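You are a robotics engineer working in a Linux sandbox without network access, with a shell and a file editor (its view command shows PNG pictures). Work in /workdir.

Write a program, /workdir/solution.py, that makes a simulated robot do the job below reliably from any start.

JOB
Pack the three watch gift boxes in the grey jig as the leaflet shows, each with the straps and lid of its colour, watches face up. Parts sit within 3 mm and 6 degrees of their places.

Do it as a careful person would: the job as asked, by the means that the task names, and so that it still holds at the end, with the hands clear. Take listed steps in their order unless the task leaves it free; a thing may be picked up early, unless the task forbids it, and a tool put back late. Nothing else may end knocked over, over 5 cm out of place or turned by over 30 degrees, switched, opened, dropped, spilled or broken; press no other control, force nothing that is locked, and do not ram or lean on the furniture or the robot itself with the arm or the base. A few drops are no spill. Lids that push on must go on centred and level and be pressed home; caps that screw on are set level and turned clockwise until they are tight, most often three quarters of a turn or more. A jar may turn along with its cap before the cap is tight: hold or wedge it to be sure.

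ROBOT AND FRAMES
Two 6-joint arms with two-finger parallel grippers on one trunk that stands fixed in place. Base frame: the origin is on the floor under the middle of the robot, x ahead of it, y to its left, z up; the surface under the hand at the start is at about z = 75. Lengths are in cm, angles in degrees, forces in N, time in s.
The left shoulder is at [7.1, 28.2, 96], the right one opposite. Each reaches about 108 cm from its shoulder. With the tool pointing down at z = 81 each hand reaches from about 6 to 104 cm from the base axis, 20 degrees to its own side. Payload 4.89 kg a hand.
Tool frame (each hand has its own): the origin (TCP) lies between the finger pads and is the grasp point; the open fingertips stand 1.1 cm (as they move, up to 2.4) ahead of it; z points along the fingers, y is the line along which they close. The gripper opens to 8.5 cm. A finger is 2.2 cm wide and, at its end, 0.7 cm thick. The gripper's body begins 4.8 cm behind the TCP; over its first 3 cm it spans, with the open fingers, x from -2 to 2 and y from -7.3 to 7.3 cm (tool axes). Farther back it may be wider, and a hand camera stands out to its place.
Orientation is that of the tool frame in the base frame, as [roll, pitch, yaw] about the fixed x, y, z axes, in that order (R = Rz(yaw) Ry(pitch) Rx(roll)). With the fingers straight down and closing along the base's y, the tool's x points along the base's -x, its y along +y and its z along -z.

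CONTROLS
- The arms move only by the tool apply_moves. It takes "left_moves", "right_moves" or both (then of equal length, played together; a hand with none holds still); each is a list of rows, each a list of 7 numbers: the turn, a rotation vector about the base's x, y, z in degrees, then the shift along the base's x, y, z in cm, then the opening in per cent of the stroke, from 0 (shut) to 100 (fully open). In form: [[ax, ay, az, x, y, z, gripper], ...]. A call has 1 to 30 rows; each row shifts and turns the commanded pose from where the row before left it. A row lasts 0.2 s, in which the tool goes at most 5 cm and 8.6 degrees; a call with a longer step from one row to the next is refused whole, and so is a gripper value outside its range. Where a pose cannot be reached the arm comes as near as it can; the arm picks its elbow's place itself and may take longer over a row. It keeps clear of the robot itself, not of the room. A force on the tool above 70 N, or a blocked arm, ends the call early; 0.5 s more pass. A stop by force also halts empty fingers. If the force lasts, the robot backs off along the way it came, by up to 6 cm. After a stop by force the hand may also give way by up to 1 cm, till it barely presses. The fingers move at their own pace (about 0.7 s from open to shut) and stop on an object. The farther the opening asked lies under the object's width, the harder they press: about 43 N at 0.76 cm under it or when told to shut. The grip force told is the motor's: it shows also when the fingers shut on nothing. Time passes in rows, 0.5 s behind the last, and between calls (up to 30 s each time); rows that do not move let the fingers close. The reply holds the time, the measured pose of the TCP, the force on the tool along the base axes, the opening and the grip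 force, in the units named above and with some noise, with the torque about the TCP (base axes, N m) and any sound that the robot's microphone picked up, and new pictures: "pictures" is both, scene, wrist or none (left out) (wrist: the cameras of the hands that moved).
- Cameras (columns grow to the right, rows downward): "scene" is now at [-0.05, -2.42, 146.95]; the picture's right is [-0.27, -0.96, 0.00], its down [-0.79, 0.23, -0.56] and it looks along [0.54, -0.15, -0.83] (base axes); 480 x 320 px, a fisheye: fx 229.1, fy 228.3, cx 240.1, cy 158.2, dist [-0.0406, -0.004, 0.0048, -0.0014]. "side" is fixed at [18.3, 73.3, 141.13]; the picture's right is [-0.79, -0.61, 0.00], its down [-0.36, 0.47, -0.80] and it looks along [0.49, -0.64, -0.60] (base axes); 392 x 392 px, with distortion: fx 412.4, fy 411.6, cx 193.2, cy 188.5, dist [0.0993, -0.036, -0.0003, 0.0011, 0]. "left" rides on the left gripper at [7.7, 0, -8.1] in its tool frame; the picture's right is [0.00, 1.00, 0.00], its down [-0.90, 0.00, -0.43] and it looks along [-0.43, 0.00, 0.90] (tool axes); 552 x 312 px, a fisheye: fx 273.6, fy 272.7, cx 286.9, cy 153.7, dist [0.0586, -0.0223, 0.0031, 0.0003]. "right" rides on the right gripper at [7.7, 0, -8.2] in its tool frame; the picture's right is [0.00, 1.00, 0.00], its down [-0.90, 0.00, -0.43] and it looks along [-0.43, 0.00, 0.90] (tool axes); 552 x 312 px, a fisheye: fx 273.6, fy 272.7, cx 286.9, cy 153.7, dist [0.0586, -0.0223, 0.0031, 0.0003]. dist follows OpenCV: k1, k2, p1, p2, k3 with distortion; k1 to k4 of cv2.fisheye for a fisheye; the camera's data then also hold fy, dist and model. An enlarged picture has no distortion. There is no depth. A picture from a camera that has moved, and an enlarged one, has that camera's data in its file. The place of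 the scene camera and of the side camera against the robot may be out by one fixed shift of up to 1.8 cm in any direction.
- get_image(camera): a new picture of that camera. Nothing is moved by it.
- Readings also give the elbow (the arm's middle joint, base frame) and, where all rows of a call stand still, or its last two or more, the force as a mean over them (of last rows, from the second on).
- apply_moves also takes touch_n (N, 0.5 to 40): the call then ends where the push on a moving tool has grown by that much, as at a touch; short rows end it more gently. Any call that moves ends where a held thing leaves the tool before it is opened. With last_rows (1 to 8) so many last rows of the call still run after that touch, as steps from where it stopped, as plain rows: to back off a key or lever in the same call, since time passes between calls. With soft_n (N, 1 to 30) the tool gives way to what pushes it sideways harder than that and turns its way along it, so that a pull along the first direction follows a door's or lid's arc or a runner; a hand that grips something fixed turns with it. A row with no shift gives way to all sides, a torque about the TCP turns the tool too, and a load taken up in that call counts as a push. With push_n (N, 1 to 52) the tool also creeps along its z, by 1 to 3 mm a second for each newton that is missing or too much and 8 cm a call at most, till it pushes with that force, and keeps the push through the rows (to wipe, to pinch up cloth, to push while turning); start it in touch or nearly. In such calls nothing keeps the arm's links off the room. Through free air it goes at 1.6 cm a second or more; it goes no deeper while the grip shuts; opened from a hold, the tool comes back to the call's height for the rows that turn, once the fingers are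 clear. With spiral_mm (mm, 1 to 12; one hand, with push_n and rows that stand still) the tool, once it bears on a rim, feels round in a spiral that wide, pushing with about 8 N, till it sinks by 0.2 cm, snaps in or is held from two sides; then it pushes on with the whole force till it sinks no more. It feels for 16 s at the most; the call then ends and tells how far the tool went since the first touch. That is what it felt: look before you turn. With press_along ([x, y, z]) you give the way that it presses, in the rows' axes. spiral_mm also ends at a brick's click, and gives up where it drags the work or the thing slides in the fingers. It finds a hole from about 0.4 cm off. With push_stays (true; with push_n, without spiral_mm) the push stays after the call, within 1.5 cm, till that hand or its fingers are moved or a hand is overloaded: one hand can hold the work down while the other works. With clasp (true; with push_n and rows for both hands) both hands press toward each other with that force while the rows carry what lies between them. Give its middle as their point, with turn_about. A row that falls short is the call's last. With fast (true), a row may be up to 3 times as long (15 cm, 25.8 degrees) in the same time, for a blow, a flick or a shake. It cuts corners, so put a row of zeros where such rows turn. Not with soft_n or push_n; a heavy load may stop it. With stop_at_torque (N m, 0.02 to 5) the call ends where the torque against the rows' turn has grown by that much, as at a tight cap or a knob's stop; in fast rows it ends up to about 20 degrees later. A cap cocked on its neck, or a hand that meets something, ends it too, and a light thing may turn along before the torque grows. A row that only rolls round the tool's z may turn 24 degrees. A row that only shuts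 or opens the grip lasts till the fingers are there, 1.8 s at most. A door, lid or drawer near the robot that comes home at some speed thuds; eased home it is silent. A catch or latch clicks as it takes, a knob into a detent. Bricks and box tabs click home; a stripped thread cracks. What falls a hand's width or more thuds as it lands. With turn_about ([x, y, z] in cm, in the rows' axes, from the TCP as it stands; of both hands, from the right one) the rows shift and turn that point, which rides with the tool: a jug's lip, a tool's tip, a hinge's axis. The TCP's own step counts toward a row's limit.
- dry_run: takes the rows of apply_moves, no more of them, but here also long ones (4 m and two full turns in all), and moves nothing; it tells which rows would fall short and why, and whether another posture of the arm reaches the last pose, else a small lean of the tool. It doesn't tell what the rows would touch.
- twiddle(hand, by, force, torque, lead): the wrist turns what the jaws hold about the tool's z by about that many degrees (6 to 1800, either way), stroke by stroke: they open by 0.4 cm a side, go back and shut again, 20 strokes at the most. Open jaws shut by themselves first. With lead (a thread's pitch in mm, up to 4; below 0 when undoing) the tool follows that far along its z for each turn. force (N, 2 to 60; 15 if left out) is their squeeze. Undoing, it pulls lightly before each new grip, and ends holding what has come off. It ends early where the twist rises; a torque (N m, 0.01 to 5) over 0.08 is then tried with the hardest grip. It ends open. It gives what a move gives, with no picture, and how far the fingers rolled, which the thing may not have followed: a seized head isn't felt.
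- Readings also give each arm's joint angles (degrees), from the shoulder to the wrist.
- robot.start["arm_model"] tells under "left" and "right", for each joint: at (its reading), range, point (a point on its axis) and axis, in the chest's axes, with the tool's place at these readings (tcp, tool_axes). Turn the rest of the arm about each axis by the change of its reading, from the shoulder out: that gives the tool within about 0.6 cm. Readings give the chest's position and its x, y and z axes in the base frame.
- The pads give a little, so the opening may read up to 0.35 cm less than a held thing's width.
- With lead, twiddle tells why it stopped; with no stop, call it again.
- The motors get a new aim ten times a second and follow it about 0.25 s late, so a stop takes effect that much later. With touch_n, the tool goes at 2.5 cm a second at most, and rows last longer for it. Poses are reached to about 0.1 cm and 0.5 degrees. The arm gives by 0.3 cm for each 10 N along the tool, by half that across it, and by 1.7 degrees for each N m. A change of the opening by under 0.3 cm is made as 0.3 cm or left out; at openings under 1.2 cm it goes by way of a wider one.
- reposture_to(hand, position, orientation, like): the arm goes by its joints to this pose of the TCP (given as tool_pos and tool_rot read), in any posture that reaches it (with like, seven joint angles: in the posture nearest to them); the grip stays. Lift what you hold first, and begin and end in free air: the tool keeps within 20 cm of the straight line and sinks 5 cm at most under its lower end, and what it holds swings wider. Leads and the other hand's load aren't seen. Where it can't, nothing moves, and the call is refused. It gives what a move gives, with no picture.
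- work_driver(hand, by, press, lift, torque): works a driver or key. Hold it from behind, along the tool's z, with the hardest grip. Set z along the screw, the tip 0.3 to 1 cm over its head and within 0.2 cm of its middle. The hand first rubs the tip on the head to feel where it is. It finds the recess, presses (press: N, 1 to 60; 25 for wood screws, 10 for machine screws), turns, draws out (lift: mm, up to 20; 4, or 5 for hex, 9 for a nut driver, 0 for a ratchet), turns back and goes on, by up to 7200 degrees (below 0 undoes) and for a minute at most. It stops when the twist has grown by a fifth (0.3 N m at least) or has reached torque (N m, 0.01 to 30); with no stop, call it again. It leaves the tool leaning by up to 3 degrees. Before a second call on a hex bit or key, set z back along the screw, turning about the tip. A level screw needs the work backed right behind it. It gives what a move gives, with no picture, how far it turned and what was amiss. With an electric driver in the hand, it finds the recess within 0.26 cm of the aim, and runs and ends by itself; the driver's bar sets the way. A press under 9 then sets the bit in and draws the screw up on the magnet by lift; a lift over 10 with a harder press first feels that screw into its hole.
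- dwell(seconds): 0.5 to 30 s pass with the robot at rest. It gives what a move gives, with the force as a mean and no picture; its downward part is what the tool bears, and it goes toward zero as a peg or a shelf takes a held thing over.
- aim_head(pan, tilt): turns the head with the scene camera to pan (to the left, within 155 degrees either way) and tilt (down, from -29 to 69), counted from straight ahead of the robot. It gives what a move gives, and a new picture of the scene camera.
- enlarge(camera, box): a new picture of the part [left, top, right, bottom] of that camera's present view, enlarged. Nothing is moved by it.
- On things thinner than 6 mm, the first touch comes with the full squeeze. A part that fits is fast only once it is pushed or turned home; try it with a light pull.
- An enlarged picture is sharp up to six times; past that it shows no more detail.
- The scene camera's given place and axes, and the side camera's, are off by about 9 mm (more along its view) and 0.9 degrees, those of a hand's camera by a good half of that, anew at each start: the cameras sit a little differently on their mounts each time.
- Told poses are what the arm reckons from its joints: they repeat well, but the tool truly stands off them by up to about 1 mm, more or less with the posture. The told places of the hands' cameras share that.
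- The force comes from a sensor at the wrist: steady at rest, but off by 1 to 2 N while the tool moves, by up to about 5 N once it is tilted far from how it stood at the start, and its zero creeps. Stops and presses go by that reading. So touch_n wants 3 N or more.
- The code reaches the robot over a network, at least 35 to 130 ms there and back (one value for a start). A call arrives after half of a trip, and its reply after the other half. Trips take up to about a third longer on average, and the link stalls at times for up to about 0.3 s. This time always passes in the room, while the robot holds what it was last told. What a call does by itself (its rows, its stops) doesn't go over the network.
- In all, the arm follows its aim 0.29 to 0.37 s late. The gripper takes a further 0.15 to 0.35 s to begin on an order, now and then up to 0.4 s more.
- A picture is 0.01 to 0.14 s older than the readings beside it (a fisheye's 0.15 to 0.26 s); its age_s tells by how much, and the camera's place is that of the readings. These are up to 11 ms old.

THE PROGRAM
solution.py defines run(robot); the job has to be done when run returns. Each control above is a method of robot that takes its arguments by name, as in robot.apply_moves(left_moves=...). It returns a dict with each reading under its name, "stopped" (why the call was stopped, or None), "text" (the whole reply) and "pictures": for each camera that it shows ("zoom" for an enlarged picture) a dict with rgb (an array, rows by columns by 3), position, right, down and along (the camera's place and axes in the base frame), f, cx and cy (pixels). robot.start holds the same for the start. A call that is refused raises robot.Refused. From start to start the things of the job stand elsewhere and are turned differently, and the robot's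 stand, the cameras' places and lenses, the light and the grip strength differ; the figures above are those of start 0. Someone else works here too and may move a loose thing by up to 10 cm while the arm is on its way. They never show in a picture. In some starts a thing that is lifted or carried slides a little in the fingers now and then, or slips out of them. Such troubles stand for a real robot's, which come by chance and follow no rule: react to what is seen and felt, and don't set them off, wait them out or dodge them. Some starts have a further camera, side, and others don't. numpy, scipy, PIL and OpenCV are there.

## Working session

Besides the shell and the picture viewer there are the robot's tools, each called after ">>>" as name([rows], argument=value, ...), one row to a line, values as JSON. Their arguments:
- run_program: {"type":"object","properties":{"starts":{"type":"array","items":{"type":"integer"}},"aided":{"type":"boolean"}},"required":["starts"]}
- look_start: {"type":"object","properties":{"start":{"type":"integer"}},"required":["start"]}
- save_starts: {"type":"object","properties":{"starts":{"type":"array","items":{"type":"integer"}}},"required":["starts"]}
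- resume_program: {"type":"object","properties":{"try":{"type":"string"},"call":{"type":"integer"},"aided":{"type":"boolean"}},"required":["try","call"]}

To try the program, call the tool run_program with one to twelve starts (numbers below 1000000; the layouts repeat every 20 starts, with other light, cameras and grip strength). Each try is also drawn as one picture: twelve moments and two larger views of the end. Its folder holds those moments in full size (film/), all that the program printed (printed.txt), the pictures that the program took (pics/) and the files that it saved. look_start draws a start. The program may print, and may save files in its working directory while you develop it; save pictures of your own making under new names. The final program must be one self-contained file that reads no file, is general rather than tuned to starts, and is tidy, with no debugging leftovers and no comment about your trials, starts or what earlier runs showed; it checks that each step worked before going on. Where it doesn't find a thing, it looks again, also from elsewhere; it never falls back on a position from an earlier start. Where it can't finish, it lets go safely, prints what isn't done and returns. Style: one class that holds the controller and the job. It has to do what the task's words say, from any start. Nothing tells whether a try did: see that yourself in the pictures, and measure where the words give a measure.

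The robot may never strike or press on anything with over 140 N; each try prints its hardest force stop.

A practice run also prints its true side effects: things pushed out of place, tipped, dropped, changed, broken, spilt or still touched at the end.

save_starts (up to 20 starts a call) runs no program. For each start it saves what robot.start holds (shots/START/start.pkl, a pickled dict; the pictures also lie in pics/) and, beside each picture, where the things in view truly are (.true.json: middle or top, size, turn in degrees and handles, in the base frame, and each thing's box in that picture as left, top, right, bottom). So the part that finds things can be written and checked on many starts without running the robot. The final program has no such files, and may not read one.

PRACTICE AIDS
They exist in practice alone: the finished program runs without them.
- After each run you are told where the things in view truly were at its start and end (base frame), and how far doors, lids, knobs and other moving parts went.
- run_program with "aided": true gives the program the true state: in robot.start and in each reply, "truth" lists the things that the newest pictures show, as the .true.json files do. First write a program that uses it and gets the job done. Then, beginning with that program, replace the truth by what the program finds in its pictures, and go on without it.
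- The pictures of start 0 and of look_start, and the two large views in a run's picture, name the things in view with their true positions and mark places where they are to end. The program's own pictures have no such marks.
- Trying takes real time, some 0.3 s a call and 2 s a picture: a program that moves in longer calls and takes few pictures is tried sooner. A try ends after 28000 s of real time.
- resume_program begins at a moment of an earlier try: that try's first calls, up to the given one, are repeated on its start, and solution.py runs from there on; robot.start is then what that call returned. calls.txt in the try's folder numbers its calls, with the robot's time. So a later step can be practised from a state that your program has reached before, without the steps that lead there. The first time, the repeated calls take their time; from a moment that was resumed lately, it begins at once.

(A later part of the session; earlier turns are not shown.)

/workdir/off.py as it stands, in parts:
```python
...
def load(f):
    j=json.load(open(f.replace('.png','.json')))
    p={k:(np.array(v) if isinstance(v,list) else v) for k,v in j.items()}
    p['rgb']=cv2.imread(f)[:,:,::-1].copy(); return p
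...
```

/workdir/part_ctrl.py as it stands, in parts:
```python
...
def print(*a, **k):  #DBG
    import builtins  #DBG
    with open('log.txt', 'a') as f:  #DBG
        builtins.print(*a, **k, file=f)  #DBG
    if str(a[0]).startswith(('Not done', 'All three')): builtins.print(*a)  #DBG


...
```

```bash
cd /workdir; for d in runs/011*; do echo $d; cut -c1-170 $d/log.txt | sed 's/  */ /g; s/\[v[0-9]*\] \[v/[v/g' | head -c 13000; done
```

```text
runs/011_start3
 [v2] [v4] [v6] [v8] [v10] [v12]fixtures [77.5 0.4 75. 0. 0. 0. ] [92.7 -1.3 75. 2. 0. 0. ]
 [v14] [v16] [v17]calibration right [ 0.04 0.42 -0.47 -0.08 -0.26 0.28 -0.08 -0.34 0.06] 0.93 [77.47 0.06 75.11 0.06 0. 0. ]
 [v19] [v21] [v22]calibration left [-0.42 0.21 -0.17 0.12 -0.12 -0.01 -0.07 -0.29 0.05] 0.92 [77.48 0.11 75.05 0.05 0. 0. ]
leaflet [92.9 -1.6 75.1 1.3 0. 0. ] 18 strpin(62,-24) inl(82,-46) strblu(64,-33) cha(57,12) lidblu(82,35) lidpin(78,21) strbla(61,-43) cha(89,-12) inl(80,-21) wat(59,
bottom black 102.9
 [v23] seen left [61.4 31.19 75.08 -1.19] 0.63 0.7 grasp (0, 0, 0) 6.5 -0.8
 [v25] grip 5.36 6.4 [-0.02 0.17 -2.83 0.37 -0.1 -0. ] 0.45 [-0.5, -0.1, 0.6]
 [v26] held [ 0.01 -0.03 -0.09] 0.65 slid [-0. -0.03 0.04 -0.12 0.17 -0.13] 0.71 6.3
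 down [-0. -0.01 0.14 0.1 0.07 -0.13] short 0 True [-0.5, 0.1, 0.0] 6.1
 [v27] inspect [ 0.06 -0.03 -0.12 -0.04 0.18 2.27] 0.66 0.7
bottom pink 146.3
 [v28] seen left [ 68.22 49.64 75.08 141.96] 0.72 0.7 grasp (180, 0, 0) 6.5 -0.4
 [v30] grip 5.36 5.4 [ 0.03 0.14 -2.77 179.82 0.1 0.2 ] 0.51 [-0.2, 0.4, 0.6]
 [v31] held [-0.05 -0.01 -0. ] 0.55 slid [-0.08 0.05 -0.17 0.06 0.6 0.1 ] 0.68 5.2
 down [ 0.03 -0.02 -0.1 0.03 -0.1 -0.1 ] short 0 False [-0.2, 0.3, 0.3] 4.8
 [v32] inspect [ 0.08 -0.06 -0.1 -0.02 -0.06 -0.04] 0.75 0.7
bottom blue 171.0
 [v33] seen left [63.62 13.68 75.08 97.88] 0.63 0.7 grasp (180, 0, 0) 6.5 0.1
 [v34] seen left [63.56 13.7 75.08 97.84] 0.71 0.7 grasp (180, 0, 0) 6.5 0.1
 [v36] grip 5.36 5.2 [ -0.05 -0.07 -2.85 -179.88 0.1 0.4 ] 0.49 [-0.1, -0.2, 0.2]
 [v37] held [ 0.02 -0.06 -0.05] 0.45 slid [-0.21 -0.09 -0.48 0.69 4.18 -0.33] 0.53 5.1
 down [ 0.05 -0.02 -0.19 -0.01 0.23 0.29] short 0 False [-0.5, 0.1, 1.0] 5.5
 [v38] inspect [ 0.08 -0. -0.14 -0.03 -0.25 0.01] 0.73 0.7
straps black 196.6
 [v39] part not there
 [v40] round []
straps black 208.3
 [v42] [v44] [v46] [v48] [v50] [v52] [v54] [v56] [v58] [v60] [v61] 
runs/011_start5
 [v2] [v4] [v6] [v8] [v10] [v12]fixtures [77.1 -4.8 75. 0. 0. 0. ] [97.9 -6.8 75. 0. 0. 0. ]
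 [v14] [v16] [v17]calibration right [-0.03 0.39 0.33 -0.34 -0.11 -0.22 0.49 -0.15 -0. ] 0.86 [77.64 -4.95 75.11 -0. 0. 0. ]
 [v19] [v20] SHORT left [ 77.17 -14.3 85.03] [76.72, -12.74, 94.93]
 [v22]calibration left [ 0.05 0.07 -0.22 -0.09 0.6 -0.04 0.52 -0.24 0.13] 0.91 [77.67 -5.04 75.08 0.13 0. 0. ]
leaflet [98.2 -6.5 75.1 1.8 0. 0. ] 15 lidpin(80,18) cha(89,-25) strblu(61,-41) lidbla(82,37) strbla(63,-53) lidblu(98,24) wat(59,-8) strpin(73,-28) wat(61,-26) cha(9
bottom black 104.3
 [v23] seen left [60.05 25.07 75.09 16.82] 0.63 0.69 grasp (0, 0, 0) 6.5 -0.6
 [v24] moved [-0.23 0.01 0. 0.04] 0.49
 [v25] seen left [59.72 24.98 75.09 16.79] 0.64 0.69 grasp (0, 0, 0) 6.5 -0.6
 [v27] grip 5.32 12.6 [ 0.13 -0.04 -2.75 0.28 0.1 0. ] 0.48 [-0.1, -0.4, -0.1]
 [v28] held [ 0.01 -0.02 0.69] 0.45 slid [ 0.08 -0. -0.3 -0.06 -0.28 -0.11] 0.78 12.7
 down [-0.04 -0.01 -0.14 -0.01 0.12 -0.2 ] short 0 False [0.0, 0.7, 0.5] 13.0
 [v29] inspect [ 0.01 -0.03 -0.14 -0.03 0.08 -0.03] 0.82 0.68
bottom pink 153.9
 [v30] seen left [60.11 44.32 75.09 88.64] 0.55 0.7 grasp (0, 0, 0) 6.5 0.2
 [v32] grip 5.32 10.9 [-0.02 -0.21 -2.84 0.05 0.1 0.1 ] 0.61 [0.2, -0.2, 0.2]
 [v33] held [ 0.05 -0.05 0.03] 0.36 slid [ 0.27 0.01 -0.22 0.02 -0.59 -0.04] 0.51 11.0
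 down [ 0.09 -0.05 0.06 0.23 0.21 0.06] short 0 True [-1.8, 1.4, 1.8] 11.1
 [v34] inspect [ 0.07 0.06 -0.14 -0.03 0.03 -0.06] 0.72 0.69
bottom blue 179.4
 [v35] seen left [ 60.05 12.45 75.09 157.63] 0.76 0.7 grasp (180, 0, 0) 6.5 -0.6
 [v37] grip 5.32 10.4 [ 0.03 -0.05 -2.76 -179.31 0.2 -0.1 ] 0.68 [-0.2, 0.4, -0.4]
 [v38] held [-0. 0.07 -0.03] 0.64 slid [-0.1 -0. -0.26 -0.01 0.68 -0.03] 0.75 10.9
 down [ 0.01 -0. -0.17 0.15 0.42 0.14] short 0 False [-0.4, 0.7, 2.0] 10.9
 [v39] inspect [-0.06 -0.03 -0.12 0.06 -0.09 -0.18] 0.84 0.69
straps black 202.8
 SHORT left [47.98 48.05 97.96] [77.47, -14.39, 89.57]
 [v40] seen right [ 63.18 -52.94 75.09 -160.96] 0.71 0.91 grasp (0, 0, 0) 5.6 1.0
 [v42] grip 4.45 13.1 [-0.09 -0. -2.68 0.38 0.1 -0.2 ] 0.43 [0.0, 0.1, 0.1]
 SHORT right [80.81 4.52 82.01] [73.03, -21.1, 81.91]
 [v43] held [-0.09 -0.01 -0.24] 0.36 slid [ 0.48 0.04 -0.24 -0.4 -1.32 -0.14] 0.64 12.9
 base [-0.11 -0.02 0.29] 0.68 [-0.11 -0.02 0.29]
 SHORT right [77.13 4.5 80.91] [73.02, -21.1, 81.92]
 SHORT right [80.82 4.5 82.32] [72.99, -21.13, 82.18]
 [v44] held [-0. 0. 0.] 0.66 or [ 0. 0. -0. 0. -0.03 -0.03] 0.66 13.0
 base [-0.05 -0.03 0.14] 0.7 [-0.05 -0.03 0.14]
 SHORT right [77.19 4.47 80.98] [72.94, -21.06, 82.21]
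 SHORT right [80.84 4.44 82.31] [73.0, -21.03, 82.25]
 [v45] held [ 0. 0. -0.01] 0.66 or [-0. -0. 0. -0. 0.02 -0.03] 0.66 12.9
 base [-0.03 -0.03 0.13] 0.68 [-0.03 -0.03 0.13]
 SHORT right [77.3 4.47 80.95] [73.0, -21.03, 82.25]
 SHORT right [80.8 4.47 82.35] [72.95, -21.07, 82.29]
 [v46] held [-0. -0. 0.] 0.67 or [-0.01 -0. 0.02 0.04 0.2 0.01] 0.67 13.0
 base [-0.03 -0.04 0.11] 0.67 [-0.03 -0.04 0.11]
 SHORT right [77.15 4.43 80.89] [72.95, -21.07, 82.29]
 SHORT right [80.85 4.43 82.39] [72.96, -21.06, 82.33]
 [v47] held [0. 0. 0.] 0.67 or [-0.01 -0. 0.03 0.05 0.23 0.01] 0.67 12.6
 base [-0.03 -0.04 0.11] 0.66 [-0.03 -0.04 0.11]
 SHORT right [77.26 4.54 80.93] [72.96, -21.06, 82.33]
 SHORT right [80.86 4.44 82.33] [72.96, -21.06, 82.33]
 [v48] held [-0. 0. -0.01] 0.66 or [-0. -0. 0.01 0.02 0.06 -0.01] 0.66 12.7
 base [-0.04 -0.05 0.12] 0.68 [-0.04 -0.05 0.12]
 SHORT right [77.26 4.34 80.93] [72.96, -21.06, 82.33]
 put back at [59.7 12.5 78. ]
 SHORT right [59.76 12.54 81.03] [72.96, -21.06, 82.33]
 SHORT right [ 72.91 -21.06 84.87] [72.9, -21.0, 82.67]
 SHORT right [ 74.7 -21.4 94.07] [72.87, -20.98, 82.62]
 [v49] SHORT right [ 75.27 -26.38 90.12] [72.87, -20.99, 82.62]
 [v50] SHORT right [ 75.27 -16.39 90.12] [72.87, -20.98, 82.62]
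 [v51] round []
straps black 243.2
 SHORT right [ 75.97 -15.08 96.02] [72.87, -20.99, 82.62]
 [v52] SHORT right [ 75.97 -34.99 96.02] [72.87, -20.99, 82.62]
 [v53] SHORT right [ 58.97 -14.99 96.02] [72.87, -20.98, 82.62]
 [v54] SHORT right [ 81.97 -15.08 96.02] [72.87, -20.98, 82.62]
 [v55] SHORT right [ 58.97 -35.08 96.02] [72.87, -20.98, 82.62]
 [v56] SHORT right [ 85.97 -35.08 96.02] [72.87, -20.98, 82.62]
 [v57] SHORT right [ 47.97 -47.98 98.02] [72.87, -20.98, 82.62]
 SHORT left [76. 4.94 96.04] [77.76, -13.8, 90.79]
 [v58] SHORT left [77.96 5. 95.99] [77.61, -13.71, 90.99]
 [v59] SHORT left [59.01 4.99 95.99] [77.6, -13.7, 91.0]
 [v60] SHORT left [48. 48. 98.] [77.6, -13.7, 91.0]
 SHORT right [ 85.97 -34.99 96.02] [72.9, -21.28, 83.9]
 [v61] SHORT right [ 73.3 -21.68 84.6 ] [72.99, -21.22, 84.13]
 [v62] seen right [ 73.17 -21.58 75.09 -73.19] 0.27 0.58 grasp (0, 0, 0) 5.1 10.8
 SHORT right [ 73.19 -21.62 80.13] [73.0, -21.22, 84.25]
 [v63] moved [ 0.43 -0.09 0. 2.61] 0.27
 SHORT right [ 73.2 -21.62 84.75] [72.9, -21.23, 84.1]
 [v64] seen right [ 73.2 -21.61 75.09 -73.19] 0.29 0.58 grasp (0, 0, 0) 5.1 10.8
 SHORT right [ 73.2 -21.63 80.2 ] [72.96, -21.22, 84.02]
 [v65] moved [ 0.41 -0.12 0. 2.63] 0.27
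 SHORT right [ 73.16 -21.62 84.82] [72.96, -21.2, 83.92]
 [v66] seen right [ 73.19 -21.62 75.09 -73.21] 0.29 0.57 grasp (0, 1, 0) 5.1 11.6
 SHORT right [ 73.46 -22.6 80.22] [73.21, -21.77, 82.12]
 [v67] SHORT right [ 73.51 -22.57 77.82] [73.25, -21.82, 82.06]
 refused [-0.79 -0.01 4.28 1.81 -1.4 2.6 ]
 SHORT right [ 73.45 -22.62 80.76] [73.25, -21.82, 82.05]
 SHORT right [ 73.45 -22.62 84.75] [72.99, -22.4, 83.97]
 [v68] part not there
 STOP stopped in row 11 (right hand): the force on the tool passed its limit at 97 N (the readings are from after the stop) (hand on the other arm); the commanded pose 
 [v69] round [([73.5, -21.9, 75.2, -69.3, 0.0, 0.0], 1.03)]
straps black 302.1
 [v70] part not there
 STOP stopped in row 11 (right hand): the force on the tool passed its limit at 72 N (the readings are from after the stop) (hand on the other arm); the commanded pose 
 [v71] round [([73.3, -21.3, 75.7, -72.2, 0.0, 0.0], 1.2)]
straps black 311.6
 [v72] part not there
 SHORT right [ 74.87 -21.28 94.1 ] [75.07, -21.81, 94.49]
 [v73] round [([73.3, -21.2, 75.4, -72.1, 0.0, 0.0], 1.17)]
straps black 322.7
 SHORT right [ 73.37 -21.21 85.09] [73.38, -20.01, 91.57]
 [v74] seen right [ 73.35 -21.63 75.09 -73.51] 0.26 0.72 grasp (0, 0, 0) 5.6 15.3
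 SHORT right [ 73.38 -21.61 84.77] [73.16, -22.23, 83.93]
 [v75] part not there
 SHORT right [ 74.96 -21.63 94.13] [75.07, -22.3, 94.32]
 [v76] round [([73.3, -21.2, 75.4, -72.0, 0.0, 0.0], 1.18)]
straps black 338.8
 SHORT right [ 73.37 -21.2 85.12] [73.25, -20.07, 91.91]
 [v77] seen right [ 73.34 -21.6 75.09 -73.57] 0.27 0.73 grasp (0, 0, 0) 5.6 15.3
 SHORT right [ 73.35 -21.57 84.81] [73.4, -22.09, 84.41]
 [v78] part not there
 SHORT right [ 74.9 -21.59 94.11] [75.04, -22.22, 94.4]
 [v79] round [([73.2, -21.2, 75.4, -71.8, 0.0, 0.0], 1.17)]
straps black 355.1
 SHORT right [ 73.24 -21.22 85.1 ] [73.07, -20.16, 91.37]
 [v80] seen right [ 73.2 -21.68 75.09 -73.88] 0.28 0.71 grasp (0, 0, 0) 5.6 15.3
 [v81] part not there
 [v82] round [([73.3, -21.2, 75.4, -72.1, 0.0, 0.0], 1.18)]
straps black 371.2
 SHORT right [ 73.29 -21.18 85.08] [73.1, -20.65, 90.84]
 [v83] seen right [ 72.95 -21.39 75.09 -72.52] 0.29 0.73 grasp (0, 0, 0) 5.1 13.3
 [v84] seen right [ 73.65 -21.81 75.09 -73.9 ] 0.26 0.58 grasp (0, 0, 0) 5.6 15.3
 [v85] moved [ 0.33 -0.38 0. 0.73] 0.32
 [v86] part not there
 SHORT right [ 75.21 -21.82 94.07] [75.27, -22.43, 94.09]
 [v87] round [([73.3, -21.2, 75.4, -72.0, 0.0, 0.0], 1.18)]
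straps black 392.2
 SHORT right [ 73.27 -21.23 85.09] [73.22, -20.66, 88.63]
 [v88] seen right [ 73.04 -21.67 75.09 -70.43] 0.29 0.7 grasp (0, 0, 0) 5.1 10.2
 [v89] part not there
 SHORT right [ 74.66 -21.68 94.09] [74.9, -22.05, 94.54]
 [v90] round [([73.4, -21.3, 75.4, -72.1, 0.0, 0.0], 1.17)]
straps black 406.5
 SHORT right [ 73.4 -21.35 85.04] [73.22, -20.93, 86.99]
 [v91] part not there
 SHORT right [ 74.92 -21.33 94.09] [75.03, -21.91, 94.21]
 [v92] round [([73.3, -21.2, 75.4, -72.1, 0.0, 0.0], 1.17)]
straps black 419.0
 SHORT right [ 73.33 -21.21 85.11] [73.23, -20.14, 91.34]
 [v93] seen right [ 73.26 -21.59 75.09 -73.77] 0.31 0.72 grasp (0, 0, 0) 5.6 15.3
 SHORT right [ 73.23 -21.64 84.74] [73.11, -22.14, 84.21]
 [v94] part not there
 SHORT right [ 74.81 -21.64 94.11] [74.94, -22.29, 94.34]
 [v95] round [([73.3, -21.2, 75.4, -72.0, 0.0, 0.0], 1.15)]
straps black 435.3
 SHORT right [ 73.24 -21.19 85.04] [73.15, -20.52, 90.11]
 [v96] part not there
 [v97] round [([73.3, -21.2, 75.4, -72.1, 0.0, 0.0], 1.17)]
Not done: the straps of the black box could not be packed
```

View /workdir/runs/011_start5/film.png

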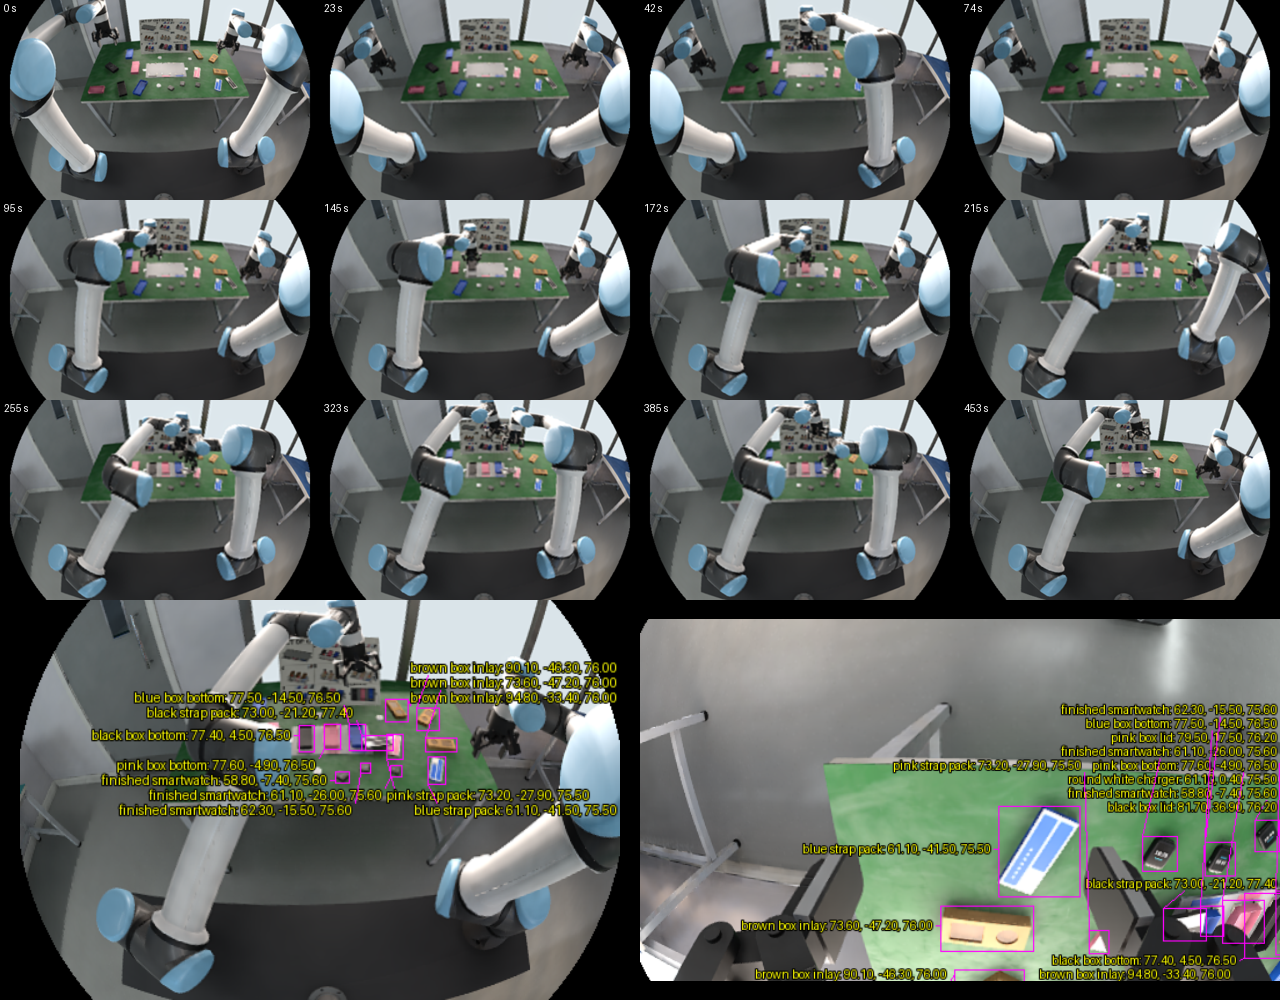

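```bash
cd /workdir && sed -n '50,60p;100,116p' runs/011_start5/calls.txt | cut -c1-400; python3 - <<'E'
import pickle
s=pickle.load(open('shots/5/start.pkl','rb'))
print(s['arm_model']['left']); print({k:v for k,v in s.items() if 'joint' in k or 'chest' in k or 'tool' in k})
E
```

```text
50 91.8 s apply_moves
51 91.8 s enlarge
52 95.0 s apply_moves
53 95.0 s enlarge
54 97.2 s apply_moves
55 100.2 s apply_moves
56 102.8 s apply_moves
57 104.3 s apply_moves
58 130.1 s apply_moves
59 130.1 s enlarge
60 132.4 s apply_moves
100 188.4 s enlarge
101 189.5 s apply_moves
102 193.0 s apply_moves
103 193.1 s enlarge
104 194.9 s apply_moves
105 198.0 s apply_moves
106 199.7 s apply_moves
107 200.9 s apply_moves
108 202.8 s apply_moves
109 202.9 s enlarge
110 204.4 s apply_moves
111 211.1 s apply_moves
112 211.2 s enlarge
113 213.4 s apply_moves
114 213.4 s enlarge
115 215.4 s apply_moves
116 217.1 s apply_moves
{'at': [1.39, 12.74, 0.0, 83.47, 96.2, 90.01, 1.4], 'range': [[-170.0, 170.0], [-95.0, 112.0], [0.0, 0.0], [2.0, 164.0], [-66.0, 273.0], [-170.0, 170.0], [-175.0, 175.0]], 'point': [[6.0, 42.0, 0.0], [5.66, 28.2, 0.0], [5.66, 28.2, 0.0], [15.35, 41.07, 41.45], [54.31, 40.12, 37.22], [54.0, 27.43, 37.22], [64.0, 27.19, 27.22]], 'axis': [[0.0, 0.0, -1.0], [0.0243, 0.9997, 0.0], [0.0, 0.0, 0.0], [0.0243, 0.9997, 0.0], [-0.0243, -0.9997, 0.0], [0.9997, -0.0243, 0.0], [0.0, -0.0001, 1.0]], 'slides': [False, False, False, False, False, False, False], 'tcp': [64.0, 27.19, 13.01], 'tool_axes': [[-1.0, -0.0001, 0.0], [-0.0001, 1.0, 0.0001], [0.0, 0.0001, -1.0]]}
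{'left_tool_pos': [64.01, 27.18, 109.03], 'left_tool_rot': [-180.0, 0.0, 180.0], 'left_joint angles': [1.4, 12.7, 0.0, 83.5, 96.2, 90.0, 1.4], 'right_tool_pos': [65.54, -40.87, 100.52], 'right_tool_rot': [180.0, 0.0, 180.0], 'right_joint angles': [-11.9, 14.7, 0.0, 93.7, 108.4, 90.0, -11.9], 'chest position': [0.01, -0.0, 95.98], 'chest axes': [[1.0, 0.0, 0.0], [0.0, 1.0, 0.0], [0.0, 0.0, 1.0]]}
```

```bash
cd /workdir && ls && wc -l part_*.py && cat part_vision.py
```

```text
body.py
build.py
cal0.pkl
cal0.py
col.py
devlib.py
gaps.py
jigfit.py
jigfit2.py
mont.py
off.py
old
ov.py
part_ctrl.py
part_find.py
part_vision.py
pics
runs
rv.py
shots
solution.py
start0
tfind.py
tfind2.py
v.png
v2.png
  796 part_ctrl.py
  183 part_find.py
  376 part_vision.py
 1355 total
"""Packs three watch gift boxes in the jig, in the order that the leaflet shows.

Lengths are in cm and angles in degrees.  A pose is a 4 x 4 matrix.  The frame of a part lies in the
middle of its underside, x along its length (away from the jig's tag once it is packed) and z up.  The
frame of a hand is its tool frame turned so that z is up and the camera looks along +x.
"""
from itertools import permutations
from types import SimpleNamespace

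import cv2
import numpy as np
from scipy.ndimage import distance_transform_edt, gaussian_filter1d, maximum_filter
from scipy.optimize import least_squares
from scipy.spatial.transform import Rotation

HANDS = ('left', 'right')
COLOURS = ('black', 'pink', 'blue')
TOOL_TO_HAND = np.diag([-1.0, 1.0, -1.0])
STROKE = 8.5
TIP_REACH = ([0, 1.5, 2.8, 3.3, 4.5, 5.4, 6.5, 7.5, 8.5], [2.46, 2.45, 2.39, 2.34, 2.19, 2.03, 1.76, 1.45, 1.1])
PAD_HALF_WIDTH, PAD_THICKNESS = 1.1, 0.7
TABLE_Z = 75.0
PLATE_HEIGHT, PLATE_SHIFT, NEST_PITCH, TAG_X = 0.6, 0.75, 9.5, -7.49
LEAFLET_HALF_WIDTH, LEAFLET_HEIGHT, LEAFLET_LEAN = 21.0, 26.7, 14.7
FACE_CELL = 0.05


# ---------------------------------------------------------------- poses

def pose(x=0.0, y=0.0, z=0.0, yaw=0.0, pitch=0.0, roll=0.0):
    angles = np.radians([yaw, pitch, roll])
    (cy, cp, cr), (sy, sp, sr) = np.cos(angles), np.sin(angles)
    return np.array([[cy * cp, cy * sp * sr - sy * cr, cy * sp * cr + sy * sr, x],
                     [sy * cp, sy * sp * sr + cy * cr, sy * sp * cr - cy * sr, y],
                     [-sp, cp * sr, cp * cr, z],
                     [0, 0, 0, 1]])


def coordinates(matrix):
    """The six numbers that pose() takes."""
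    return np.r_[matrix[:3, 3], Rotation.from_matrix(matrix[:3, :3]).as_euler('xyz', degrees=True)[::-1]]


def offset(origin, other):
    """The coordinates of one pose as seen from another."""
    return coordinates(np.linalg.inv(origin) @ other)


def carry(matrix, points):
    return np.asarray(points, float) @ matrix[:3, :3].T + matrix[:3, 3]


def corners(xs, ys, zs):
    return np.array([(x, y, z) for x in xs for y in ys for z in zs], float)


def tip_reach(gap):
    """How far the fingertips stand below the TCP at this opening."""
    return float(np.interp(gap, *TIP_REACH))


# ---------------------------------------------------------------- shapes of the things

def ring(half_x, half_y, radius=0.0, spacing=0.3):
    """Points round a rounded rectangle, with their outward normals; sharp corners are left out."""
    points, normals = [], []
    for quarter in range(4):
        out = np.array([np.cos(quarter * np.pi / 2), np.sin(quarter * np.pi / 2)])
        along = np.array([-out[1], out[0]])
        away, half = (half_y, half_x - radius) if quarter % 2 else (half_x, half_y - radius)
        count = int(round(2 * half / spacing))
        for step in range(count):
            points.append(out * away + along * half * ((2 * step + 1) / count - 1))
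            normals.append(out)
        count = int(round(radius * np.pi / 2 / spacing))
        for step in range(count):
            angle = (step + 0.5) / count * np.pi / 2
            normals.append(out * np.cos(angle) + along * np.sin(angle))
            points.append(out * (away - radius) + along * half + normals[-1] * radius)
    return np.array(points), np.array(normals)


def make_shape(length, width, height, radius=0.0, profile=None, marks=(), paint=(), detail=1.0, spacing=0.3,
               middle=0.0):
    """Describes a slab by its edges and by the brightness pattern on its top.

    profile lists (inset, z) of the side from top to bottom; marks are the outlines on the top, as
    (x, y, half_x, half_y, radius); paint lists such outlines with a brightness and a line width.
    An edge point shows when one of the faces above and below it looks at the camera and the other doesn't.
    """
    rows = []
    up = np.array([0.0, 0.0, 1.0])

    def add(points, normals, z, above, below):
        count = len(points)
        rows.append(np.c_[points, np.full(count, z), -normals[:, 1], normals[:, 0], np.zeros(count),
                          np.broadcast_to(above, (count, 3)), np.broadcast_to(below, (count, 3))])

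    points, normals = ring(length / 2, width / 2, radius, spacing)
    points[:, 0] += middle
    profile = profile or [(0.0, height), (0.0, 0.0)]
    faces = [up] + [np.c_[normals * (z0 - z1), np.full(len(points), i0 - i1)]
                    for (i0, z0), (i1, z1) in zip(profile, profile[1:])] + [-up]
    for level, (inset, z) in enumerate(profile):
        sharp_top = level == 0 and len(profile) == 2
        add(points - inset * normals, normals, z, faces[level], -up if sharp_top else faces[level + 1])
    for x, y, half_x, half_y, bend in marks:
        points, normals = ring(half_x, half_y, bend, spacing)
        add(points + (x, y), normals, height, up, -up)
    edges = np.vstack(rows)

    x, y = np.meshgrid(np.arange(0.25 - length / 2, length / 2 - 0.25, FACE_CELL),
                       np.arange(0.25 - width / 2, width / 2 - 0.25, FACE_CELL), indexing='ij')
    pattern = np.zeros(x.shape, np.float32)
    for x0, y0, half_x, half_y, bend, value, line in paint:
        distance = outline_distance(x - x0, y - y0, half_x, half_y, bend)
        pattern[np.abs(distance) < line / 2 if line else distance < 0] = value
    inside = outline_distance(x, y, length / 2, width / 2, radius) < -0.2
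    return SimpleNamespace(length=length, width=width, height=height, radius=radius, middle=middle, points=edges[:, :3],
                           tangents=edges[:, 3:6], above=edges[:, 6:9], below=edges[:, 9:],
                           face=np.stack([x + middle, y, np.full(x.shape, height)], -1), pattern=pattern,
                           inside=inside, detail=detail, rim=max(z for inset, z in profile if inset == 0))


def outline_distance(x, y, half_x, half_y, radius=0.0):
    """Signed distance to a rounded rectangle round the origin."""
    dx, dy = np.abs(x) - half_x + radius, np.abs(y) - half_y + radius
    return np.hypot(np.maximum(dx, 0), np.maximum(dy, 0)) + np.minimum(np.maximum(dx, dy), 0) - radius


def make_leaflet():
    """The foot and the two slanting sides of the standing leaflet; its frame lies in the middle of the foot."""
    slant = np.array([LEAFLET_LEAN, 0.0, LEAFLET_HEIGHT])
    points = [(0.0, y, 0.2) for y in np.linspace(-1, 1, 60) * (LEAFLET_HALF_WIDTH - 0.5)]
    points += [slant * t + (0, side * LEAFLET_HALF_WIDTH, 0) for side in (-1, 1) for t in np.linspace(0.03, 0.6, 20)]
    tangents = np.array([(0.0, 1.0, 0.0)] * 60 + [slant / np.linalg.norm(slant)] * 40)
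    up = np.tile([0.0, 0.0, 1.0], (100, 1))
    return SimpleNamespace(points=np.array(points), tangents=tangents, above=up, below=-up)


POCKETS = {'watch': (2.4, 0.0, 2.2, 1.7, 0.0), 'charger': (-3.0, 0.0, 1.46, 1.46, 1.46)}
STRAPS = [(0.0, 1.03, 5.06, 0.86, 0.25), (1.65, -1.03, 3.42, 0.86, 0.25)]
WATCH_SCREEN, WATCH_BAR = (0.0, 0.0, 1.54, 1.3, 0.0), (-0.56, 0.0, 0.065, 0.65, 0.0)
CHARGER_DISC = (0.0, 0.0, 1.05, 1.05, 1.05)
SHAPES = {
    'bottom': make_shape(12.0, 5.4, 1.9, marks=[(0.0, 0.0, 5.85, 2.55, 0.0)]),
    'straps': make_shape(11.0, 4.5, 1.0, marks=STRAPS,
                         paint=[strap + (-1, 0) for strap in STRAPS] + [(-2.28, -1.03, 0.55, 0.94, 0.0, -0.5, 0)]),
    'inlay': make_shape(11.5, 4.9, 2.0, marks=POCKETS.values(), paint=[p + (-1, 0) for p in POCKETS.values()]),
    'watch': make_shape(3.8, 3.2, 1.15, 0.7, [(0.2, 1.15), (0.06, 1.09), (0.0, 0.95), (0.0, 0.25), (0.2, 0.0)],
                        marks=[WATCH_SCREEN, WATCH_BAR], detail=0.5, spacing=0.12,
                        paint=[WATCH_BAR + (1, 0), (0.19, 0.0, 0.27, 1.0, 0.0, 0.6, 0)]),
    'charger': make_shape(2.8, 2.8, 1.0, 1.4, [(0.0, 0.94), (0.0, 0.24)], marks=[CHARGER_DISC],
                          paint=[CHARGER_DISC + (-1, 0)], spacing=0.12),
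    'lid': make_shape(12.0, 5.4, 2.4, paint=[(2.15, 0.0, 0.8, 0.79, 0.1, 1, 0.08), (-2.15, 0.0, 0.8, 0.79, 0.1, 1, 0.08),
                                             (0.0, 0.0, 1.35, 1.31, 0.3, 1, 0.12), (0.0, 0.0, 0.78, 0.0, 0.0, 1, 0.08)],
                      detail=0.25),
}
JIG = make_shape(15.5, 28.98, PLATE_HEIGHT, profile=[(0.1, 0.6), (0.03, 0.57), (0.0, 0.5), (0.0, 0.0)],
                 marks=[(TAG_X, k * NEST_PITCH, 0.64, 2.8, 0.0) for k in (-1, 0, 1)], spacing=0.5, middle=-PLATE_SHIFT)
LEAFLET = make_leaflet()
WATCH_CYAN = make_shape(3.8, 3.2, 1.15, 0.7, paint=[WATCH_BAR + (1, 0)], detail=0.5)


def solid(kind):
    """The corners of the box that holds a part."""
    shape = SHAPES[kind]
    return corners((-shape.length / 2, shape.length / 2), (-shape.width / 2, shape.width / 2), (0, shape.height))


def finger_blocks(gap):
    """Convex blocks, in the hand's frame, that hold the fingers and their links."""
    inner, tip = gap / 2, -tip_reach(gap)
    blocks = []
    for side in (-1, 1):
        pad = np.vstack([corners((-1.15, 1.15), (inner, inner + 0.75), (tip,)),
                         corners((-1.15, 1.15), (inner, inner + 1.6), (tip + 3.8,))])
        link = np.vstack([corners((-1.6, 1.6), (inner + 0.3, inner + 2.4), (tip + 3.6,)),
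                          corners((-2.0, 2.0), (min(inner, 2.0), inner + 3.4), (tip + 5.6,))])
        blocks += [pad * (1, side, 1), link * (1, side, 1)]
    return blocks


# ---------------------------------------------------------------- pictures

def project(view, points):
    """Pixels of points in an enlarged picture, with pixel middles at whole numbers."""
    local = (np.asarray(points, float) - view.camera[:3, 3]) @ view.camera[:3, :3]
    return local[..., :2] / np.maximum(local[..., 2:], 0.5) * view.f + view.centre


def sample(image, pixels):
    """The image's values at these pixels; zero outside it."""
    count = pixels.size // 2
    flat = np.resize(pixels.astype(np.float32), (count // 256 + 1, 256, 2))
    values = cv2.remap(image, flat, None, cv2.INTER_LINEAR)
    return values.reshape(flat.size // 2, -1)[:count].reshape(pixels.shape[:-1] + image.shape[2:])


def cover(view, blocks, margin=0.0):
    """The mask of the pixels that these convex blocks take up, grown by a margin in cm."""
    mask = np.zeros(view.rgb.shape[:2], np.uint8)
    for block in blocks:
        hull = cv2.convexHull(np.round(project(view, block)).astype(np.int32))
        cv2.fillConvexPoly(mask, hull, 1)
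        if margin:
            cv2.polylines(mask, [hull], True, 1, int(np.ceil(2 * margin * pixels_per_cm(view, block))))
    return mask > 0


def pixels_per_cm(view, points):
    return view.f / max(float((np.mean(points, 0) - view.camera[:3, 3]) @ view.camera[:3, 2]), 2.0)


def shows(view, points):
    """Which points lie in the picture and are not behind the fingers or what they hold."""
    return sample(view.clear, project(view, points)) > 0.99


def colour_maps(rgb):
    """How much each pixel looks like each material, from 0 to 1."""
    def ramp(value, low, high):
        return np.clip((value - low) / (high - low), 0, 1)

    smooth = cv2.GaussianBlur(rgb, (0, 0), 1.0)
    level = np.log(smooth + 8)
    red, blue = level[..., 0] - level[..., 1], level[..., 2] - level[..., 1]
    maps = {'green': ramp(-red - blue, 0.14, 0.3) * ramp(-np.maximum(red, blue), -0.02, 0.05),
            'blue': ramp(blue, 0.15, 0.3) * ramp(-red, 0.02, 0.15),
            'pink': ramp(red, 0.08, 0.17) * ramp(blue, -0.07, 0.0) * ramp(smooth[..., 0], 45, 75),
            'brown': ramp(red - blue, 0.15, 0.3) * ramp(-blue, 0.03, 0.11) * ramp(red, -0.06, 0.02)}
    maps['neutral'] = np.clip(1 - sum(maps.values()), 0, 1)
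    maps['white'] = maps['neutral'] * ramp(smooth.max(-1), 80, 125)
    maps['black'] = maps['neutral'] - maps['white']
    return maps


def edge_strength(view, shape, where, reach, lowest):
    """For the shape's edge points that show: the picture's gradient across them, within reach (cm)."""
    sight = carry(np.linalg.inv(where), view.camera[:3, 3]) - shape.points
    seen = ((sight * shape.above).sum(1) > 0) != ((sight * shape.below).sum(1) > 0)
    seen &= (shape.points[:, 2] >= lowest) & shows(view, carry(where, shape.points))
    if not seen.any():
        return None
    points = shape.points[seen]
    pixels = project(view, carry(where, points))
    along = project(view, carry(where, points + 0.01 * shape.tangents[seen])) - pixels
    along /= np.linalg.norm(along, axis=1, keepdims=True) + 1e-9
    across = along[:, ::-1] * (-1, 1)
    scale = pixels_per_cm(view, carry(where, points))
    count = int(2 * (reach * scale + 4))
    steps = np.arange(-count, count + 1) / 2
    grid = pixels[:, None] + steps[:, None] * across[:, None]
    profile = sample(view.rgb, grid[:, :, None] + np.arange(-2, 3)[:, None] * along[:, None, None]).mean(2)
    slope = np.linalg.norm(gaussian_filter1d(profile, 1.8, axis=1, order=1, mode='nearest'), axis=2) * 2
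    slope *= 100 / np.sqrt(100 * (profile.mean(2) + 20))
    peak = (slope == maximum_filter(slope, (1, 5))) & (sample(view.clear, grid) > 0.99)
    peak[:, :3] = peak[:, -3:] = False
    before, after = np.roll(slope, 1, 1), np.roll(slope, -1, 1)
    places = steps + 0.25 * (after - before) / np.maximum(2 * slope - before - after, 1e-6) * peak
    return SimpleNamespace(points=points, pixels=pixels, across=across, places=places, scale=scale,
                           strength=peak * slope ** 2 / (slope ** 2 + 6.0 ** 2))


def fit_edges(shape, scene, start, spread, reaches, lowest=-1.0):
    """Adjusts parameters until the shape's edges lie on edges in the pictures.

    scene(parameters) gives the (view, pose) pairs; spread is how far each parameter may be from its
    start, 0 to keep it.  Returns the parameters and the share of the edge points that found an edge.
    """
    start, spread = np.array(start, float), np.array(spread, float)
    free = np.flatnonzero(spread)
    values, support = start.copy(), 0.0
    for reach in reaches:
        cuts = [edge_strength(view, shape, where, 2 * reach, lowest) for view, where in scene(values)]
        if sum(len(cut.points) for cut in cuts if cut) < 10:
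            return values, 0.0

        def shifts(parameters):
            return [((project(view, carry(where, cut.points)) - cut.pixels) * cut.across).sum(1)
                    for (view, where), cut in zip(scene(parameters), cuts) if cut]

        slopes = np.stack([np.concatenate(shifts(values + 1e-3 * np.eye(len(values))[k])) / 1e-3 for k in free], 1)
        for _ in range(3):
            misses, weights, found = [], [], []
            for cut, shift in zip(filter(None, cuts), shifts(values)):
                width = max(reach * cut.scale, 0.8)
                miss = cut.places - shift[:, None]
                liking = cut.strength * np.exp(-0.5 * (miss / width) ** 2)
                best = np.arange(len(miss)), liking.argmax(1)
                misses.append(miss[best])
                found.append(liking[best])
                weights.append(liking[best] / width ** 2)
            misses, weights = np.concatenate(misses), np.concatenate(weights)
            normal = slopes.T @ (slopes * weights[:, None]) + np.diag(spread[free] ** -2.0)
            values[free] += np.linalg.solve(normal, slopes.T @ (weights * misses) - (values - start)[free] / spread[free] ** 2)
            support = float(np.concatenate(found).mean())
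    return values, support


def search_edges(shape, views, where, ranges, lowest=-1.0):
    """The pose near this one whose edges meet the most edges in the pictures; ranges are per coordinate."""
    size = np.ptp(shape.points[:, :2], axis=0).max() / 2
    free = np.flatnonzero(ranges)
    lever = np.array([1, 1, 1] + [np.radians(size)] * 3)
    step = max(ranges * lever) / 8
    axes = [np.linspace(-ranges[k], ranges[k], 2 * int(np.ceil(ranges[k] * lever[k] / step)) + 1) for k in free]
    trials = np.stack(np.meshgrid(*axes, indexing='ij'), -1).reshape(-1, len(free))
    scores = -1e-3 * ((trials / np.array(ranges)[free]) ** 2).sum(1)
    for view in views:
        cut = edge_strength(view, shape, where, 14 * step, lowest)
        if cut is None:
            continue
        moved = [project(view, carry(where @ pose(*1e-3 * np.eye(6)[k]), cut.points)) for k in free]
        slopes = np.stack([((pixels - cut.pixels) * cut.across).sum(1) / 1e-3 for pixels in moved])
        width = max(1.2 * step * cut.scale, 1.5)
        span = np.arange(-int(2 * width), int(2 * width) + 1)
        table = np.max([np.roll(cut.strength, k, 1) * np.exp(-0.5 * (k / width) ** 2) for k in span], 0)
        columns = np.clip(np.rint(2 * trials @ slopes).astype(int) + table.shape[1] // 2, 0, table.shape[1] - 1)
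        scores += table[np.arange(len(table)), columns].sum(1)
    change = np.zeros(6)
    change[free] = trials[scores.argmax()]
    return where @ pose(*change)


def locate(shape, views, where, spread, ranges=None, lowest=-1.0):
    """Refines a pose from pictures.  Returns the pose and the share of its edges that were found."""
    first = 0.04
    if ranges is not None:
        where = search_edges(shape, views, where, np.array(ranges, float), lowest)
        first = max(max(ranges[:3]) / 8, 0.06)
    change, support = fit_edges(shape, lambda c: [(view, where @ pose(*c)) for view in views], np.zeros(6), spread,
                                (first, first / 2, 0.025), lowest)
    return where @ pose(*change), support


def without(view, blocks):
    """The picture with what lies behind these convex blocks marked as hidden."""
    return SimpleNamespace(**{**vars(view), 'clear': view.clear * ~cover(view, blocks, 0.06)})


def stack_shape(view, layers, origin):
    """One shape, in the frame origin, of the top edges that show of things piled up: (shape, pose) from the top down."""
    rows = []
    for shape, where in layers:
        local = np.linalg.inv(origin) @ where
        used = (shape.points[:, 2] > shape.height - 0.25) & shows(view, carry(where, shape.points))
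        vectors = [vector @ local[:3, :3].T for vector in (shape.tangents, shape.above, shape.below)]
        rows.append(np.hstack([carry(local, shape.points), *vectors])[used])
        view = without(view, [carry(where, shape.points)])
    return SimpleNamespace(**dict(zip(('points', 'tangents', 'above', 'below'), np.hsplit(np.vstack(rows), 4))))


def pattern_match(view, shape, where, mix=(0, 1, 0)):
    """Correlation of the detail painted on the shape's top with a mix of the picture's red, green and blue."""
    points = carry(where, shape.face)
    used = shape.inside & shows(view, points)
    if used.sum() < 0.3 * shape.inside.sum():
        return 0.0
    weight = used.astype(np.float32)

    def detail(image, blur):
        fine, coarse = (cv2.GaussianBlur(image * weight, (0, 0), b) / (cv2.GaussianBlur(weight, (0, 0), b) + 1e-6)
                        for b in (blur, shape.detail / FACE_CELL))
        return (fine - coarse)[used]

    expected = detail(shape.pattern, max(1.0, 18 / pixels_per_cm(view, where[None, :3, 3])))
    found = detail(sample(view.rgb, project(view, points)) @ np.float32(mix), 1.0)
    return float(expected @ found / (np.linalg.norm(expected) * np.sqrt(found @ found + len(found)) + 1e-6))


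def share(view, shape, where, material):
    """How much of the top that shows has this material's colour."""
    points = carry(where, shape.face[::3, ::3][shape.inside[::3, ::3]])
    points = points[shows(view, points)]
    return float(sample(view.colours[material], project(view, points)).mean()) if len(points) else 0.0
```

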